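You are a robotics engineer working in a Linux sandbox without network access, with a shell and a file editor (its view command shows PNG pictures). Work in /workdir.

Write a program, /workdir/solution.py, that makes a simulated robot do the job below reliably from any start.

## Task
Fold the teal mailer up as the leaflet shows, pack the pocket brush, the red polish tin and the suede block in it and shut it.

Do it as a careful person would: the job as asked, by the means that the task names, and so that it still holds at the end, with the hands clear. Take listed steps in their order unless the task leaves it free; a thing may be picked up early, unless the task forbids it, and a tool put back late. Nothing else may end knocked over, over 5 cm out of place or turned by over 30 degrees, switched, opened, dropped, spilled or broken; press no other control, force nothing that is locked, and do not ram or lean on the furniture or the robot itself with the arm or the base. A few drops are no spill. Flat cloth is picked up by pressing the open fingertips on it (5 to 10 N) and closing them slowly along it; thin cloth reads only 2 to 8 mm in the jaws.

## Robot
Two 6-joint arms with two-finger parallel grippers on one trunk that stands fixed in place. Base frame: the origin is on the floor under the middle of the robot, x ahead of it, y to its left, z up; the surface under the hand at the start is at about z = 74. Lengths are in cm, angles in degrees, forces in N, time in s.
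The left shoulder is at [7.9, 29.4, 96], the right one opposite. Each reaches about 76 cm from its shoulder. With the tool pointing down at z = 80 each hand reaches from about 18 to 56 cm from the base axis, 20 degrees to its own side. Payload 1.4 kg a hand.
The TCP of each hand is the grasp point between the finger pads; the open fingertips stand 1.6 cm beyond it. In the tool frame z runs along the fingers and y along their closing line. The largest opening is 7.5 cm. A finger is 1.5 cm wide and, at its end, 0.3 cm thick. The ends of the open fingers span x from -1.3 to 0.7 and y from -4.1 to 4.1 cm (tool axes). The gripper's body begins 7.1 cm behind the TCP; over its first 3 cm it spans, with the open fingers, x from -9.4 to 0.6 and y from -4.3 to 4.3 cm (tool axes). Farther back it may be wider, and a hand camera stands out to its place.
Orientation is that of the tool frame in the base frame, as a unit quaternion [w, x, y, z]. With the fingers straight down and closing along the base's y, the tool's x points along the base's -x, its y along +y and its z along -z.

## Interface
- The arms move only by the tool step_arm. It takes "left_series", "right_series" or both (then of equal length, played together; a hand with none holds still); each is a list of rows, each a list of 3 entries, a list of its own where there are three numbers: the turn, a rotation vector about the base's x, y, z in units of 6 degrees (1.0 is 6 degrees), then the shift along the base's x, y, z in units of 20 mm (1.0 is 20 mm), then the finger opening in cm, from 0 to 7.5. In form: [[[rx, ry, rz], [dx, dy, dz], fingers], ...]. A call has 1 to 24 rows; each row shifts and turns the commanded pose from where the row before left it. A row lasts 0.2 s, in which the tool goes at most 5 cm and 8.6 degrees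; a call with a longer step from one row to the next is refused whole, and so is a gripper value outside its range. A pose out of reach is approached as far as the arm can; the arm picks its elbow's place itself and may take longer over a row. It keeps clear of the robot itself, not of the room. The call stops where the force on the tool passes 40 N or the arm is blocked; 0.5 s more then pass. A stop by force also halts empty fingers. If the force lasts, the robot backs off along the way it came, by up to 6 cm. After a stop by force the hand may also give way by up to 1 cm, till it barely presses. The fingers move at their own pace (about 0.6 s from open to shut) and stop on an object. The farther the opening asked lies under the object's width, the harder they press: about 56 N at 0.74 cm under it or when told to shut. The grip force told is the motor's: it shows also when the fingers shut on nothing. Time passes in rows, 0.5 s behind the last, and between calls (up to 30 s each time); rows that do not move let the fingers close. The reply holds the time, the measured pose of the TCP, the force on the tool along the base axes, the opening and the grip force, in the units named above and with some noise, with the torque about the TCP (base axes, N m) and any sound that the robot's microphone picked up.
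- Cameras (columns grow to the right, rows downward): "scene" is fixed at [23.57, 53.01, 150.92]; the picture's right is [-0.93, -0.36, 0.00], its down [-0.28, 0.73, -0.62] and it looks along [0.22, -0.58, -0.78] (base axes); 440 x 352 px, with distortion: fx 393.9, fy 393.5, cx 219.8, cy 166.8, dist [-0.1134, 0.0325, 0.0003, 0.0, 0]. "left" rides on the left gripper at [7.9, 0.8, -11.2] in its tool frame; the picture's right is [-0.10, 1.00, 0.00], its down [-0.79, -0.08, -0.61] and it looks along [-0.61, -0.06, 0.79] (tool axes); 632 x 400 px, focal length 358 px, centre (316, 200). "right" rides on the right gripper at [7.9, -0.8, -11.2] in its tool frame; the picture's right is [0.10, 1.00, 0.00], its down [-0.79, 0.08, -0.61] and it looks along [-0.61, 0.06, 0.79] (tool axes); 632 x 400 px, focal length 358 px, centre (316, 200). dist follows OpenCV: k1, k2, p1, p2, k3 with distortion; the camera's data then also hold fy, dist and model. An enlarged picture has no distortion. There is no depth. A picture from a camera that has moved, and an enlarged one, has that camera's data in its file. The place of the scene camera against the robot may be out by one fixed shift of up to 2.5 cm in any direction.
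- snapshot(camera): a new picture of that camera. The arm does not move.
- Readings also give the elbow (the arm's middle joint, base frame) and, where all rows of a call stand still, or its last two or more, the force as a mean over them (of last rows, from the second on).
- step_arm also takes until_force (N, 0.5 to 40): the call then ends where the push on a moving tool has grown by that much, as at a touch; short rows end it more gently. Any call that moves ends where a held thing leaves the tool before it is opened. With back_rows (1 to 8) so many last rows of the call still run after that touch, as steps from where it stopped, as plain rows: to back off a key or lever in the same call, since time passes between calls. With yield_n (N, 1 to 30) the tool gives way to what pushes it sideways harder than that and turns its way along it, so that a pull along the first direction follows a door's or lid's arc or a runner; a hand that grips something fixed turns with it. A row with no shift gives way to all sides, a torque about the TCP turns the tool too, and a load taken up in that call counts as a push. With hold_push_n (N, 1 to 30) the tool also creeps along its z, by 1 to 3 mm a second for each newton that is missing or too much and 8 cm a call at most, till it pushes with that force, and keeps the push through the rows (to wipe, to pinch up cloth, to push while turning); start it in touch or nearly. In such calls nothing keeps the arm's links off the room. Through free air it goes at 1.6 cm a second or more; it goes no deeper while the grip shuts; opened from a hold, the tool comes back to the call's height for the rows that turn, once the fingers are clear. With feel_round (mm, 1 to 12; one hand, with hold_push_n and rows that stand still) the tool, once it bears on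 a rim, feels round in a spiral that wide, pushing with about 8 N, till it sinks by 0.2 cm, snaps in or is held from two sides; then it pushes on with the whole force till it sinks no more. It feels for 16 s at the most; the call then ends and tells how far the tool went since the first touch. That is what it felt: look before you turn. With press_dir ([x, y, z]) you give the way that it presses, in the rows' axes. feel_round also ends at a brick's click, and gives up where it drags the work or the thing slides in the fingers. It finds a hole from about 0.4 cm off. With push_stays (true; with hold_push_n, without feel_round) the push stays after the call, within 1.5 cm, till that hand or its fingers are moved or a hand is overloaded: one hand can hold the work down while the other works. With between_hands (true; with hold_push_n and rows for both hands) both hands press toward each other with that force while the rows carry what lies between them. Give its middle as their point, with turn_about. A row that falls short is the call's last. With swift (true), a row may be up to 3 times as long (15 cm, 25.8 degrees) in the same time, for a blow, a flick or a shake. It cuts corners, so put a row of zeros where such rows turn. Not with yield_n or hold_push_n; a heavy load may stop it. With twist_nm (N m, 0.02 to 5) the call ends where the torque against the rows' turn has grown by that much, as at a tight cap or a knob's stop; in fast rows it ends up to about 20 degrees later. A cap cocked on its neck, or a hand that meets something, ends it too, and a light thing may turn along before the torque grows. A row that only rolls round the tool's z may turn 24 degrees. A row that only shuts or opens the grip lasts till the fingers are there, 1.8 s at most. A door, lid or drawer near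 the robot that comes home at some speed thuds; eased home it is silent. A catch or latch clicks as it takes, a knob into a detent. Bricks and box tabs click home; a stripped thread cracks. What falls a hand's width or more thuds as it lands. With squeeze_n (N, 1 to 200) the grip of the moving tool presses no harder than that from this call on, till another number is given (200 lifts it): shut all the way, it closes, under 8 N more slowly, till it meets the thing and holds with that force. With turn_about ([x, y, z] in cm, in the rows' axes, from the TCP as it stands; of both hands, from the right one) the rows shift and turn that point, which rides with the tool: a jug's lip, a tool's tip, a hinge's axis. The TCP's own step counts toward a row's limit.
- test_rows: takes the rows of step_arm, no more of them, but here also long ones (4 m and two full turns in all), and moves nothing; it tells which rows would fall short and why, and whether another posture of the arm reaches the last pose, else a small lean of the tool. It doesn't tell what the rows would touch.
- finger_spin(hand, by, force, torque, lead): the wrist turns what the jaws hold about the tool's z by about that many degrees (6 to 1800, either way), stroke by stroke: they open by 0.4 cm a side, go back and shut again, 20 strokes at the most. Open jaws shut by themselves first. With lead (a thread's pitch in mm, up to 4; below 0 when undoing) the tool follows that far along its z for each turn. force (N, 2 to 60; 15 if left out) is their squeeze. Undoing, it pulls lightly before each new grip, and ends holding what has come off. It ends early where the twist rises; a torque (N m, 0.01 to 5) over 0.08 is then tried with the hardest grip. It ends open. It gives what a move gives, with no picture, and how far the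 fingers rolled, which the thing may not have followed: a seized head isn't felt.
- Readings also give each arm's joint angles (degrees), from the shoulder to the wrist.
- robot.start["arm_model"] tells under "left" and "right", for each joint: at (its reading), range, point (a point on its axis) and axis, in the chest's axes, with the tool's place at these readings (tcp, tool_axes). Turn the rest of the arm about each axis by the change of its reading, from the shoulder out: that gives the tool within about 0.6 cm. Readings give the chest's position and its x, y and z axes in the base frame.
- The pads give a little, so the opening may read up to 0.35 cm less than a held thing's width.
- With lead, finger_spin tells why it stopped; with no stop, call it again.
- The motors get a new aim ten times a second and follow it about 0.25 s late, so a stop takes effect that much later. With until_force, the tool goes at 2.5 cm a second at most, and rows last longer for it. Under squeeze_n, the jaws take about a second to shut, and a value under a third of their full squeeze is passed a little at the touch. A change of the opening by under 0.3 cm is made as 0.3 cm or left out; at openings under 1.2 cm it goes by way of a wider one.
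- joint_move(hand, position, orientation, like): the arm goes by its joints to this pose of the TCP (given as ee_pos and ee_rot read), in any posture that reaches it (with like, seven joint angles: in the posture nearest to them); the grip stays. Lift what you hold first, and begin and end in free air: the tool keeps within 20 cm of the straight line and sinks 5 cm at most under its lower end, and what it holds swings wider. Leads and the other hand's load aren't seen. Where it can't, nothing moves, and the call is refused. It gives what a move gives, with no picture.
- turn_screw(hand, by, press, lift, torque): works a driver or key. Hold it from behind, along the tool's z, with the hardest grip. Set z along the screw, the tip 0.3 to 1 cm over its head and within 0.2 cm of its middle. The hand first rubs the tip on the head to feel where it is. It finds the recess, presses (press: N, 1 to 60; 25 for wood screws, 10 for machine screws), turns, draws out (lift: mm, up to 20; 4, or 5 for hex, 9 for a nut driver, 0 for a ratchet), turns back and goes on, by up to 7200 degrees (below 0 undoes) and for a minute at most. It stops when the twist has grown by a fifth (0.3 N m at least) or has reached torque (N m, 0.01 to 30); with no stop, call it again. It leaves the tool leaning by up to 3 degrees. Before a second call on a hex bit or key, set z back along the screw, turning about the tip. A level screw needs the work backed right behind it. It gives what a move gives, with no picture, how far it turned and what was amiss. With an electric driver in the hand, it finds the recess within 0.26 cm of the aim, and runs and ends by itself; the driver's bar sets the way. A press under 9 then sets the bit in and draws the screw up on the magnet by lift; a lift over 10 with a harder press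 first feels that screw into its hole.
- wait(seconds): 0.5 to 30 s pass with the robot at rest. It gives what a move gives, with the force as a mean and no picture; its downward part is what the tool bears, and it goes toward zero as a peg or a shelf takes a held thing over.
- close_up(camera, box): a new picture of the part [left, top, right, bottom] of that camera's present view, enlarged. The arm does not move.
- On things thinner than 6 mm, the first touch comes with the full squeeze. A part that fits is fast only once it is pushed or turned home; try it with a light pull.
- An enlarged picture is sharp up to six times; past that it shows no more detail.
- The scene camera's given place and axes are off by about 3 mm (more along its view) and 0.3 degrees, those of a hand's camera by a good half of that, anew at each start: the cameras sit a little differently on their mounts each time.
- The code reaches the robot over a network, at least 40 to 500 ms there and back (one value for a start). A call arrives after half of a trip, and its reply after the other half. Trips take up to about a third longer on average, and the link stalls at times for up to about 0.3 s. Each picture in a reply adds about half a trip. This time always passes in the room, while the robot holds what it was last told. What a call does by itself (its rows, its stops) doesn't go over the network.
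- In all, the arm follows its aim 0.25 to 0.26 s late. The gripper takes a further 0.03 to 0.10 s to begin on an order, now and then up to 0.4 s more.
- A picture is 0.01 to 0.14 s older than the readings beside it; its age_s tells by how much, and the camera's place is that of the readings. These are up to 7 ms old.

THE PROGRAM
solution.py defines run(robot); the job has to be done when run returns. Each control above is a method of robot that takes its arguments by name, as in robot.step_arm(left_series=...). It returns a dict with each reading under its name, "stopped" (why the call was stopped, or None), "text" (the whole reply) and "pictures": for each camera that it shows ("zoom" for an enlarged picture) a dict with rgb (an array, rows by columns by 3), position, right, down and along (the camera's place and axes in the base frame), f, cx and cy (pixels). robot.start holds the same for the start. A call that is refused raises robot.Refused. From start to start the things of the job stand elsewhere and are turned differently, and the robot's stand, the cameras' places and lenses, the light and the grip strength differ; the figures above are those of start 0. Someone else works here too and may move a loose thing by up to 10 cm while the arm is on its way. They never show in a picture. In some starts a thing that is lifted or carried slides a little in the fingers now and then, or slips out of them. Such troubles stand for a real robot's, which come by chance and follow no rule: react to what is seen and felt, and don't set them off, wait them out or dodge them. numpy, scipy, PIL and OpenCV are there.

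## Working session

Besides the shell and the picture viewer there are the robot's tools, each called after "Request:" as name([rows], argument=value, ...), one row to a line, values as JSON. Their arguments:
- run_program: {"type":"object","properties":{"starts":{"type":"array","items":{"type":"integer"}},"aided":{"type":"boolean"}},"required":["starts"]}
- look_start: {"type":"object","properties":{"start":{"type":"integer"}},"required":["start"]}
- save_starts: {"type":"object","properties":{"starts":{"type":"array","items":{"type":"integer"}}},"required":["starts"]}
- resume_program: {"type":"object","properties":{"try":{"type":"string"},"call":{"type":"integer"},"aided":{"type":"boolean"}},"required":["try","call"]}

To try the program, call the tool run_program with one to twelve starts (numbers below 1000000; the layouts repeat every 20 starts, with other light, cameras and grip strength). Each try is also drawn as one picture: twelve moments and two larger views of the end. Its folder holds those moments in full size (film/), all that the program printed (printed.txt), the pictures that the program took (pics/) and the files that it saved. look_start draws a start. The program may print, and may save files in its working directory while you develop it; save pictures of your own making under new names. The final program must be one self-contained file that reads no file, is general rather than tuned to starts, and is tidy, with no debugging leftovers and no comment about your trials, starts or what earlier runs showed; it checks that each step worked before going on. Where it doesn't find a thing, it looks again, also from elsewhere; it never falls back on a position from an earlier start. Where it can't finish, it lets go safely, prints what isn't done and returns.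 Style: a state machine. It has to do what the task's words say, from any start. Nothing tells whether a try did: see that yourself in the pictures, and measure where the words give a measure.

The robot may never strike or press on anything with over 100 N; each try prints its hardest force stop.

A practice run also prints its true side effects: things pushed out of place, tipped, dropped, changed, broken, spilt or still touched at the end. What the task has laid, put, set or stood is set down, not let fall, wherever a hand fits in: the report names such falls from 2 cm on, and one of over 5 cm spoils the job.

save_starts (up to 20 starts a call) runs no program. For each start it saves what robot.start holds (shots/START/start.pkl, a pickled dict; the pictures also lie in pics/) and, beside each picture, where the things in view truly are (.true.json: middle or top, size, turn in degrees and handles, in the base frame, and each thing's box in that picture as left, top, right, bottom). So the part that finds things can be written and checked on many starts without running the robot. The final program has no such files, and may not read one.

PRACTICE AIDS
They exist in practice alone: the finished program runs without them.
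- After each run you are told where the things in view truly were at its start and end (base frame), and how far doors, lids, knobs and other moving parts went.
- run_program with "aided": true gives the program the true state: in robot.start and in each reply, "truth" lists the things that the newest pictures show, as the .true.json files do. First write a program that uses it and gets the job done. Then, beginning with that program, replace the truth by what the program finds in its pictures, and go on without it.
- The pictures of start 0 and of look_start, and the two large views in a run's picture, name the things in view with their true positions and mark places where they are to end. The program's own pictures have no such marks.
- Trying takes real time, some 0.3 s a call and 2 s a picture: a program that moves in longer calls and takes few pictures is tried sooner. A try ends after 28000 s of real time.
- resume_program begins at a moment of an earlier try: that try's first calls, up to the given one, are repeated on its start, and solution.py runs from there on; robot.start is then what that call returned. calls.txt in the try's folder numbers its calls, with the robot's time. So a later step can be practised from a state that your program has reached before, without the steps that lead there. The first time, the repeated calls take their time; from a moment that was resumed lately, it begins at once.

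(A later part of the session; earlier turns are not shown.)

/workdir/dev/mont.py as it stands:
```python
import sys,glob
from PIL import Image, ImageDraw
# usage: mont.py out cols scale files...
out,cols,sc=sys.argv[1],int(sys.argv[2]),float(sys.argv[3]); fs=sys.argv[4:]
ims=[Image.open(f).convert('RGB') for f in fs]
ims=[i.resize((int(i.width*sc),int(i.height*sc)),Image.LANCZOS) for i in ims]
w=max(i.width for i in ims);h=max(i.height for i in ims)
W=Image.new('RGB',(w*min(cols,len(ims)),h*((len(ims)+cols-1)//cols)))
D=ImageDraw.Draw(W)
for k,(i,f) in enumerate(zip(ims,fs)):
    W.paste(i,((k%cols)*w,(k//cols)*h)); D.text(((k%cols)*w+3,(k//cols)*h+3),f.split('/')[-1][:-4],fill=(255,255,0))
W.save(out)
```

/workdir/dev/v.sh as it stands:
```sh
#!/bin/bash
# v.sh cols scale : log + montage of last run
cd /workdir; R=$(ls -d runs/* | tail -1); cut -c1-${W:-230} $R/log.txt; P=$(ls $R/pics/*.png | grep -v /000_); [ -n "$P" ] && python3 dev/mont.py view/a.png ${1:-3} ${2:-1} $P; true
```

Request:
run_program(starts=[9], aided=true)

```text
start 9: the program ran to its end; ended at 119 s after 49 calls; force stops 0; side effects: care box right inner is still touched; picture: runs/039_start9/film.png
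truly, at the start (base frame, cm): teal mailer middle [41.1, -4.5, 74.1], turned -112.0 degrees; pocket brush middle [53.4, 19.4, 75.0], turned -10.0 degrees; teal mailer inside top [41.5, -4.6, 74.2], turned -112.0 degrees; red polish tin middle [65.1, -39.6, 74.9], turned 12.0 degrees; suede block middle [43.8, -28.6, 74.9], turned 52.0 degrees; teal mailer front wall middle [34.3, -1.7, 74.1], turned to 0.0 degrees (shut 90.0, open 0.0); teal mailer right inner wall middle [34.9, -19.5, 74.1], turned to -0.0 degrees (shut 90.0, open 0.0); teal mailer left front ear middle [38.2, 7.5, 74.1], turned to -0.0 degrees (shut 90.0, open 0.0); teal mailer right wall top middle [36.0, -17.0, 74.1], turned to -0.0 degrees (shut 90.0, open 0.0); teal mailer right outer wall middle [37.0, -14.4, 74.1], turned to -0.0 degrees (shut 90.0, open 0.0); teal mailer right front ear middle [30.6, -10.9, 74.1], turned to -0.0 degrees (shut 90.0, open 0.0); teal mailer right back ear middle [44.1, -16.4, 74.1], turned to 0.0 degrees (shut 90.0, open 0.0); teal mailer left outer wall middle [45.2, 5.4, 74.1], turned to -0.0 degrees (shut 90.0, open 0.0); teal mailer left wall top middle [46.3, 8.0, 74.1], turned to -0.0 degrees (shut 90.0, open 0.0); teal mailer right lid wing middle [51.4, -18.6, 74.1], turned to 0.0 degrees (shut 90.0, open 0.0); teal mailer left inner wall middle [47.3, 10.6, 74.1], turned to -0.0 degrees (shut 90.0, open 0.0)
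truly, at the end (base frame, cm): teal mailer middle [41.8, 0.0, 74.1], turned -94.0 degrees; pocket brush middle [53.4, 19.4, 75.0], turned -10.0 degrees; teal mailer inside top [42.2, -0.1, 74.2], turned -94.0 degrees; red polish tin middle [65.1, -39.6, 74.9], turned 12.0 degrees; suede block middle [43.8, -28.6, 74.9], turned 52.0 degrees; teal mailer right inner wall middle [40.6, -16.3, 74.1], turned to 0.3 degrees (shut 90.0, open 0.0); teal mailer right wall top middle [40.8, -13.5, 74.1], turned to -0.2 degrees (shut 90.0, open 0.0); teal mailer right outer wall middle [41.0, -10.7, 74.1], turned to -0.0 degrees (shut 90.0, open 0.0); teal mailer left front ear middle [35.4, 10.4, 74.7], turned to 0.0 degrees (shut 90.0, open 0.0); teal mailer right front ear middle [33.9, -9.4, 74.8], turned to 1.2 degrees (shut 90.0, open 0.0); teal mailer right back ear middle [48.3, -10.5, 74.2], turned to 1.3 degrees (shut 90.0, open 0.0); teal mailer front wall middle [34.5, 0.5, 74.8], turned to 14.9 degrees (shut 90.0, open 0.0); teal mailer left outer wall middle [42.6, 10.6, 74.1], turned to 0.0 degrees (shut 90.0, open 0.0); teal mailer left wall top middle [42.8, 13.4, 74.1], turned to 0.1 degrees (shut 90.0, open 0.0); teal mailer left inner wall middle [43.1, 16.2, 74.1], turned to -0.0 degrees (shut 90.0, open 0.0); teal mailer right lid wing middle [56.0, -10.3, 74.1], turned to 0.0 degrees (shut 90.0, open 0.0)
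truly, parts that move: teal mailer front wall turns from 90 (shut) to 0 (open) degrees: 0 at the start, 0 to 46.6 on the way, 14.9 at the end; teal mailer right inner wall turns from 90 (shut) to 0 (open) degrees: -0 at the start, -0 to 0.3 on the way, 0.3 at the end; teal mailer left front ear turns from 90 (shut) to 0 (open) degrees: -0 at the start, -0 to -0 on the way, 0 at the end; teal mailer right wall top turns from 90 (shut) to 0 (open) degrees: -0 at the start, -0.2 to 0.1 on the way, -0.2 at the end; teal mailer right outer wall turns from 90 (shut) to 0 (open) degrees: -0 at the start, -0 to 1.2 on the way, -0 at the end; teal mailer right front ear turns from 90 (shut) to 0 (open) degrees: -0 at the start, -0 to 1.2 on the way, 1.2 at the end; teal mailer right back ear turns from 90 (shut) to 0 (open) degrees: 0 at the start, 0 to 1.4 on the way, 1.3 at the end; teal mailer left outer wall turns from 90 (shut) to 0 (open) degrees: -0 at the start, -0 to 0.1 on the way, 0 at the end
```

```bash
cd /workdir; dev/v.sh 2 1
```

```text
7 dragged to [37.6 0 ] 0 | M [0. 0. 0.1] y0 t0 
11 claw d6.06 5.85 5.00 | M [-0.1 0.  0.1] y0 t0 FW=7
12 let go | M [-0.1 0.  0.1] y0 t0 FW=7
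15 hold |r e[-0.3 -0.3 -0.1] F[ 1  3 -11.] g0.0 | M [-0.4 0.1 0.4] y2 t4 FW=4
15 pedal | M [-0.4 0.1 0.4] y2 t4 FW=4
17 under |l e[0.4 0.6 0.4] F[ 0 -2 -2.] g0.0 | M [-0.2 -0.2 0.5] y0 t4 FW=4
21 hold |r e[-0.6 -0.6 -0.4] F[ 0  1 -21.] g4.0 | M [-0.4 -0.5 0.1] y-1 t0 BW=3 FW=6 LLW=4
22 40 |l e[ 0.3 0.2 -0.2] F[-1 -2 -0.] g0.0 | M [-0.4 -0.5 0.1] y-1 t0 FW=6 LLW=8
23 70 |l e[-0.5 -0.2 -0.1] F[ 1 -1 -1.] g0.0 | M [-0.4 -0.5 0.1] y-1 t0 FW=6 LLW=8
24 105 |l e[-0.6 -0.1 -0.2] F[ 0 -1 -1.] g0.0 | M [-0.4 -0.5 0.1] y-1 t0 FW=6
26 free | M [-0.4 -0.5 0.1] y-1 t0 FW=6 LLW=8
31 dragged to [41.1 0 ] 0 | M [0. 0. 0.1] y0 t0 FW=6 LLW=8
35 hold |r e[-0.7 -0.4 -0.5] F[ -1  0 -18.] g4.0 | M [0. 0. 0.1] y0 t0 FW=6 LLW=8
37 at edge |l e[-0.2 0.2 -0.1] F[ 8 -3 -10.] g0.0 | M [0.1 0. 0.1] y0 t0 FW=4
38 40 |l e[-0.6 0.3 -0.3] F[ 4 -0 1.] g0.0 | M [0.3 0. 0.1] y-2 t0 FW=22
39 70 |l e[-1.9 0.3 -0.7] F[ 6 -1 -2.] g0.0 | M [0.3 0. 0.1] y-2 t0 FW=37
40 95 |l e[-2.5 0.6 -0.8] F[ 6 -0 -1.] g0.0 | M [0.7 0. 0.1] y-4 t0 FW=47
42 free | M [0.7 0. 0.1] y-4 t0 FW=18
45 hold |r e[-0.7 -0.2 -0.4] F[ -1  0 -17.] g7.5 | M [0. 0. 0.1] y0 t0 FW=18
46 100 |l e[ 1.9 -0.2 0.7] F[ 0 -0 -0.] g0.0 | M [0. 0. 0.1] y0 t0 FW=15
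47 130 |l e[ 1  0.4 -0.1] F[-1 0 1.] g0.0 | M [0. 0. 0.1] y0 t0 FW=15
48 150 |l e[ 0.3 0.4 -0.6] F[-0 0 1.] g0.0 | M [0. 0. 0.1] y0 t0 FW=15
49 free | M [0. 0. 0.1] y0 t0 FW=15
'lid','back','left wing','tuck'); A.go(L,*lid_path(35,40,0))
                 ~~~~~^^^^^^^^^^^^^^^^^^^^^^^
  File "solution.py", line 436, in fly
    def fly(s,h,stop): return travel(s,h,*s.W(*stop)[:3])
                              ~~~~~~^^^^^^^^^^^^^^^^^^^^^
  File "solution.py", line 479, in travel
    try: way=h.swing([(p+shifts[i],T,g,None) for p,T,i in ((p0,R0,a),(place,R,b)) if i]+[(place,R,g,None)])
             ~~~~~~~^^^^^^^^^^^^^^^^^^^^^^^^^^^^^^^^^^^^^^^^^^^^^^^^^^^^^^^^^^^^^^^^^^^^^^^^^^^^^^^^^^^^^^^
  File "solution.py", line 214, in swing
    raise Setback(f'the {self.name} hand does not reach {np.round(place)}')
<run_path>.Setback: the left hand does not reach [57. 16. 82.]
```

```bash
cd /workdir; ls; ls dev dev/src
```

```text
dev
pics
runs
shots
solution.py
start0
view
dev:
b.sh
base0.py
base1.py
blank.py
cal1.py
cal2.py
cal3.py
cal4.py
calfit.pkl
dry.py
e1.py
e2.py
e3.py
e4.py
fric.py
fric2.py
fric3.py
k.py
kin.py
kin0.py
model.py
mont.py
mount.py
off.py
overlay.py
reach.py
search.py
shape.py
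skills.py
src
stiff.py
stiff2.py
stiff3.py
tips.py
top.py
v.sh
x1.py
x10.py
x2.py
x2b.py
x3.py
x4.py
x5.py
x6.py
x7.py
x8.py
x9.py

dev/src:
a_base.py
b_mailer.py
c_room.py
x_harness.py
```

```bash
cd /workdir; cat dev/src/a_base.py dev/src/b_mailer.py
```

```text
"""Folds the teal mailer, packs brush, tin and block in it and shuts it.

Lengths are in cm and angles in degrees. A pose is (place, rotation matrix); a hand's place is the
point between its fingertips. The mailer's frame stands in the middle of its floor, with x toward
the lid and z up.
"""
import cv2
import numpy as np
from scipy.ndimage import map_coordinates
from scipy.optimize import least_squares
from scipy.spatial.distance import cdist
from scipy.spatial.transform import Rotation

TABLE = 74.0
LEFT, RIGHT = 1, -1
SIDE_NAME = {LEFT: 'left', RIGHT: 'right'}
X, Y, Z = np.eye(3)


class Setback(Exception):
    """A step did not work."""


# ---------------------------------------------------------------- geometry

def sin(angle):
    return np.sin(np.radians(angle))


def cos(angle):
    return np.cos(np.radians(angle))


def bearing(vector):
    return np.degrees(np.arctan2(vector[1], vector[0]))


def wrapped(angle):
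    return (angle + 180) % 360 - 180


def unit(vector):
    return np.asarray(vector, float) / np.linalg.norm(vector)


def turn(vector):
    """Rotation matrix of a rotation vector."""
    return cv2.Rodrigues(np.radians(np.asarray(vector, float)))[0]


def turn_between(start, end):
    """Rotation vector that takes one orientation to another."""
    return Rotation.from_matrix(end @ start.T).as_rotvec(degrees=True)


def pointing(fingers, camera):
    """Orientation of a hand whose fingers point one way and whose camera stands out the other."""
    z = unit(fingers)
    x = unit(camera - z * (z @ camera))
    return np.column_stack([x, np.cross(z, x), z])


# ---------------------------------------------------------------- arms

FINGERTIP = np.array([0, 0, 1.6])
WRIST_TO_TCP = np.array([4.4, 0, 16.64])
FLANGE = np.array([[0, 0, 1], [0, 1, 0], [-1, 0, 0]], float)
JOINT_LOW = np.array([-148, -88, 2, -88, 2, -118.0])
JOINT_HIGH = np.array([173, 118, 175, 88, 178, 118.0])
JOINT_PLAY = np.array([0.27, 0.85, 0.47, 0.35, 0.42, 0.41])
JOINT_STIFFNESS = np.radians([80, 80, 80, 12, 11, 10]) * 100  # N cm a degree
OPEN = 7.5
NO_PUSH = np.zeros(3)


def shoulder(side):
    return np.array([6.0, 30.0 * side, 96.0])


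def arm_chain(side, q):
    """Elbow, forearm's end, wrist, TCP and tool orientation at these joint angles."""
    R = turn(-side * q[0] * Z)
    place = shoulder(side) + R @ [2, 0, 0]
    R = R @ turn(q[1] * Y)
    elbow = place + R @ [0, 0, 26.4]
    R = R @ turn((q[2] - 90) * Y)
    forearm = elbow + R @ [24.5, 0, 6]
    R = R @ turn(q[3] * Y)
    wrist = forearm + R @ [7.4, 0, 0]
    R = R @ turn(side * (q[4] - 90) * Z) @ turn(-side * q[5] * X) @ FLANGE
    return elbow, forearm, wrist, wrist + R @ WRIST_TO_TCP, R


def arm_joints(side, tcp, R):
    """Joint angles that give this pose of the TCP, or None where it is out of reach."""
    wrist = tcp - R @ WRIST_TO_TCP - shoulder(side)
    swing = bearing(wrist)
    M = turn(-swing * Z) @ R @ FLANGE.T
    yaw = np.degrees(np.arcsin(np.clip(M[1, 0], -1, 1)))
    pitch = (bearing([M[0, 0], -M[2, 0]]) + 90) % 360 - 90
    roll = bearing(((turn(pitch * Y) @ turn(yaw * Z)).T @ M)[1:, 1])
    out, up = np.hypot(*wrist[:2]) - 2 - 7.4 * cos(pitch), wrist[2] + 7.4 * sin(pitch)
    upper, lower = 26.4, np.hypot(24.5, 6)
    stretch = (out ** 2 + up ** 2 - upper ** 2 - lower ** 2) / (2 * upper * lower)
    if abs(stretch) > 1:
        return None
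    bend = np.degrees(np.arccos(stretch))
    lift = bearing([up, out]) - bearing([upper + lower * cos(bend), lower * sin(bend)])
    elbow = bend + bearing([24.5, 6])
    return np.array([-side * swing, lift, elbow, pitch - lift - elbow + 90, 90 + side * yaw, -side * roll])


class Hand:
    """One arm: what it reads, what it was told, and by how much its readings are off."""

    def __init__(self, side, reply):
        self.side, self.name = side, SIDE_NAME[side]
        self.errors = np.zeros(15)  # joint zeros, shoulder's shift and turn, camera's turn
        self.camera_shift = np.zeros(3)
        self.finger = 0.0  # where on the closing line pushes act
        self.read(reply)
        self.rest()
        self.opening = min(self.gap, OPEN)

    def read(self, reply):
        rotation = Rotation.from_quat(np.roll(reply[f'{self.name}_ee_rot'], -1)).as_matrix()
        self.reading = np.array(reply[f'{self.name}_ee_pos'], float), rotation
        self.q = arm_joints(self.side, *self.reading)
        if self.q is None:
            self.q = np.delete(reply[f'{self.name}_joint angles'], 2)
        self.gap = float(reply[f'{self.name}_finger_gap'])
        self.force = np.array(reply[f'{self.name}_contact_force'], float)

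    def rest(self):
        """Takes the arm's present place as its aim."""
        self.aim, self.told, self.play, self.push = self.q.copy(), self.reading, np.zeros(6), NO_PUSH

    def pose_at(self, q, errors=None):
        errors = self.errors if errors is None else errors
        *_, tcp, R = arm_chain(self.side, q + errors[:6])
        lean, root = turn(errors[9:12]), shoulder(self.side)
        return root + errors[6:9] + lean @ (tcp + R @ FINGERTIP - root), lean @ R

    def joints_for(self, place, R, margin=1.0):
        """Readings at which the fingertips truly have this pose, or None."""
        back, root = turn(-self.errors[9:12]), shoulder(self.side)
        q = arm_joints(self.side, root + back @ (place - R @ FINGERTIP - root - self.errors[6:9]), back @ R)
        if q is None:
            return None
        q -= self.errors[:6]
        return q if np.all(q > JOINT_LOW + margin) and np.all(q < JOINT_HIGH - margin) else None

    @property
    def pose(self):
        return self.pose_at(self.q)

    @property
    def goal(self):
        return self.pose_at(self.aim)

    def levers(self, q, finger=0.0):
        """How far a fingertip moves for a radian of each joint; finger is its place on the closing line."""
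        def tip(angles):
            place, R = self.pose_at(angles)
            return place + finger * R[:, 1]
        return np.array([tip(q + 0.01 * step) - tip(q) for step in np.eye(6)]) / np.radians(0.01)

    @property
    def felt(self):
        """The force that the fingertip exerts, from how far the joints lag behind what they were told."""
        told = arm_joints(self.side, *self.told)
        lag = (self.aim if told is None else told) - self.q
        levers = self.levers(self.q, self.finger) / (JOINT_STIFFNESS * JOINT_PLAY)[:, None]
        return np.linalg.lstsq(levers, lag / JOINT_PLAY, rcond=None)[0]

    def order(self, q, push):
        """The pose to ask for so that the arm gets to q, led by as much as its joints stick and give."""
        give = self.levers(q, self.finger) @ push / JOINT_STIFFNESS if push.any() else 0
        return arm_chain(self.side, q + self.play + give)[3:]

    def row(self, q, opening, push):
        """The row of step_arm for these joint angles; what is too long for one row is left for the next."""
        self.play = np.clip(self.play + 8 * (q - self.aim), -JOINT_PLAY, JOINT_PLAY)
        tcp, R = self.order(q, push)
        shift, twist = tcp - self.told[0], turn_between(self.told[1], R)
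        share = 1 / max(1, np.linalg.norm(shift) / 4.9, np.linalg.norm(twist) / 8.4)
        self.told = self.told[0] + shift * share, turn(twist * share) @ self.told[1]
        self.aim, self.opening, self.push = q, opening, push
        return [list(twist * share / 6), list(shift * share / 2), float(opening)]

    def line(self, stops, pace, swivel=6.0):
        """(joints, opening, push) for each row of a straight way through the stops."""
        (place, R), opening, push, way = self.goal, self.opening, self.push, []
        for stop in stops:
            end, end_R, opening, end_push = (old if new is None else new
                                             for old, new in zip((place, R, opening, push), stop))
            twist = turn_between(R, end_R)
            count = max(np.linalg.norm(end - place) / pace, np.linalg.norm(twist) / swivel)
            count = max(1, int(np.ceil(max(count, np.linalg.norm(end_push - push) / 3) - 0.05)))
            for share in np.arange(1, count + 1) / count:
                q = self.joints_for(place + (end - place) * share, turn(twist * share) @ R)
                if q is None:
                    raise Setback(f'the {self.name} hand does not reach {np.round(end)}')
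                way.append((q, opening, push + (end_push - push) * share))
            place, R, push = end, end_R, end_push
        return way

    def swing(self, stops):
        """Like line, but by the joints: for long ways through free air."""
        q, opening, way = self.aim, self.opening, []
        for place, R, end_opening, _ in stops:
            end = self.joints_for(place, R)
            if end is None:
                raise Setback(f'the {self.name} hand does not reach {np.round(place)}')
            opening = opening if end_opening is None else end_opening
            poses = [self.pose_at(q + (end - q) * share) for share in np.linspace(0, 1, 9)]
            count = 8 * max(max(np.linalg.norm(b[0] - a[0]) / 3.2, np.linalg.norm(turn_between(a[1], b[1])) / 6.4)
                            for a, b in zip(poses, poses[1:]))
            count = max(1, int(np.ceil(count)))
            way += [(q + (end - q) * share, opening, NO_PUSH) for share in np.arange(1, count + 1) / count]
            q = end
        return way

    def stay(self, rows, opening=None):
        return [(self.aim, self.opening if opening is None else opening, self.push)] * rows


class Body:
    """Both arms."""

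    def __init__(self, robot):
        self.robot = robot
        self.hands = {side: Hand(side, robot.start) for side in (LEFT, RIGHT)}

    def play(self, ways, **options):
        """Plays the ways of one or both hands. Returns why the robot stopped short, or None."""
        length = max(map(len, ways.values()))
        for first in range(0, length, 24):
            series = {f'{hand.name}_series': [hand.row(*way[min(i, len(way) - 1)])
                                              for i in range(first, min(first + 24, length))]
                      for hand, way in ways.items()}
            reply = self.robot.step_arm(**series, **options)
            for hand in self.hands.values():
                hand.read(reply)
            stopped = reply['stopped'] or next((reply[key] for key in reply if 'out of reach' in key), None)
            if stopped:
                for hand in ways:
                    hand.rest()
                return stopped
        return None



# ---------------------------------------------------------------- the mailer's shape

CARD = 0.16


def mirrored(points):
    return points + [(x, -y) for x, y in points[::-1]]


def part(side, name):
    return f'{SIDE_NAME[side]} {name}'


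def build_panels():
    """name -> (parent, point on the crease, direction from the crease outward, outline) on the flat blank."""
    notch = [(-10.01 + 1.05 * cos(angle), 1.05 * sin(angle)) for angle in (15, 45, 70, 90)]
    corner = [(22.0 + 2.1 * sin(angle), 4.72 + 2.1 * cos(angle)) for angle in (0, 22, 45, 68, 90)]
    ear = [(5.1, 7.84), (5.1, 11.85), (5.5, 12.22), (8.3, 12.22), (9.75, 9.75), (9.85, 7.84)]
    wing = [(10.25, 7.25), (10.3, 7.8), (10.55, 8.5), (11.37, 9.6), (12.68, 10.69), (14.15, 11.62),
            (17.45, 11.62), (18.95, 7.25)]
    panels = {
        'floor': (None, None, None, mirrored([(-4.85, 8.08), (4.85, 8.08)])),
        'front': ('floor', -4.85 * X, -X, mirrored(notch + [(-10.01, 7.84), (-4.85, 7.84)])),
        'back': ('floor', 4.85 * X, X, mirrored([(4.85, 7.84), (10.04, 7.84)])),
        'lid': ('back', 10.04 * X, X, mirrored([(10.04, 7.25), (19.43, 7.25)])),
        'tuck': ('lid', 19.43 * X, X, mirrored([(19.43, 6.82)] + corner)),
    }
    for side in (LEFT, RIGHT):
        for name, parent, y, outline in (
                ('outer', 'floor', 8.08, [(-4.9, 8.08), (-4.9, 13.28), (4.9, 13.28), (4.9, 8.08)]),
                ('top', part(side, 'outer'), 13.28, [(-4.62, 13.28), (-4.6, 13.77), (4.6, 13.77), (4.62, 13.28)]),
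                ('inner', part(side, 'top'), 13.77, [(-4.6, 13.77), (-4.32, 18.76), (4.32, 18.76), (4.6, 13.77)]),
                ('front ear', 'front', 7.84, [(-x, y) for x, y in ear]),
                ('back ear', 'back', 7.84, ear),
                ('wing', 'lid', 7.25, wing)):
            panels[part(side, name)] = parent, side * y * Y, side * Y, [(x, side * y) for x, y in outline]
    return panels


PANELS = build_panels()
CREASES = list(PANELS)[1:]


def panel_frames(folds):
    """name -> (R, shift) that carry a point of the flat blank to its folded place in the mailer's frame."""
    frames = {'floor': (np.eye(3), CARD / 2 * Z)}
    for name in CREASES:
        parent, crease, outward, _ = PANELS[name]
        R, shift = frames[parent]
        own = turn(np.array([outward[1], -outward[0], 0]) * folds.get(name, 0.0))
        frames[name] = R @ own, shift + R @ (crease - own @ crease)
    return frames


def outline_samples(spacing):
    """Panel index, place and outward direction of points along every panel's outline."""
    samples = []
    for index, (*_, outline) in enumerate(PANELS.values()):
        corners = np.array([(x, y, 0) for x, y in outline])
        following = np.roll(corners, -1, axis=0)
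        normal = unit(np.cross(corners, following).sum(axis=0))
        for start, end in zip(corners, following):
            count = round(np.linalg.norm(end - start) / spacing)
            samples += [(index, start + (end - start) * (i + 0.5) / count, unit(np.cross(end - start, normal)))
                        for i in range(count)]
    return [np.array(column) for column in zip(*samples)]


def face_samples(spacing):
    """Panel index and place of points all over the panels."""
    samples = [(index, (x, y, 0)) for index, (*_, outline) in enumerate(PANELS.values())
               for x in np.arange(-10, 25, spacing) for y in np.arange(-20, 20, spacing)
               if cv2.pointPolygonTest(np.float32(outline), (x, y), False) > 0]
    return [np.concatenate(pair) for pair in zip(zip(*samples), outline_samples(spacing))]


CARD_PANEL, CARD_PLACE = face_samples(1.25)


def folded(panel, place, folds):
    """Where points of the flat blank lie in the mailer's frame when it is folded so."""
    R, shift = (np.array(column) for column in zip(*panel_frames(folds).values()))
    return np.einsum('nij,nj->ni', R[panel], place) + shift[panel]


def raised_card(states):
    """Points of the card that stand off the table in any of these states of folding."""
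    points = np.vstack([folded(CARD_PANEL, CARD_PLACE, folds) for folds in states])
    return points[points[:, 2] > 0.6]
```

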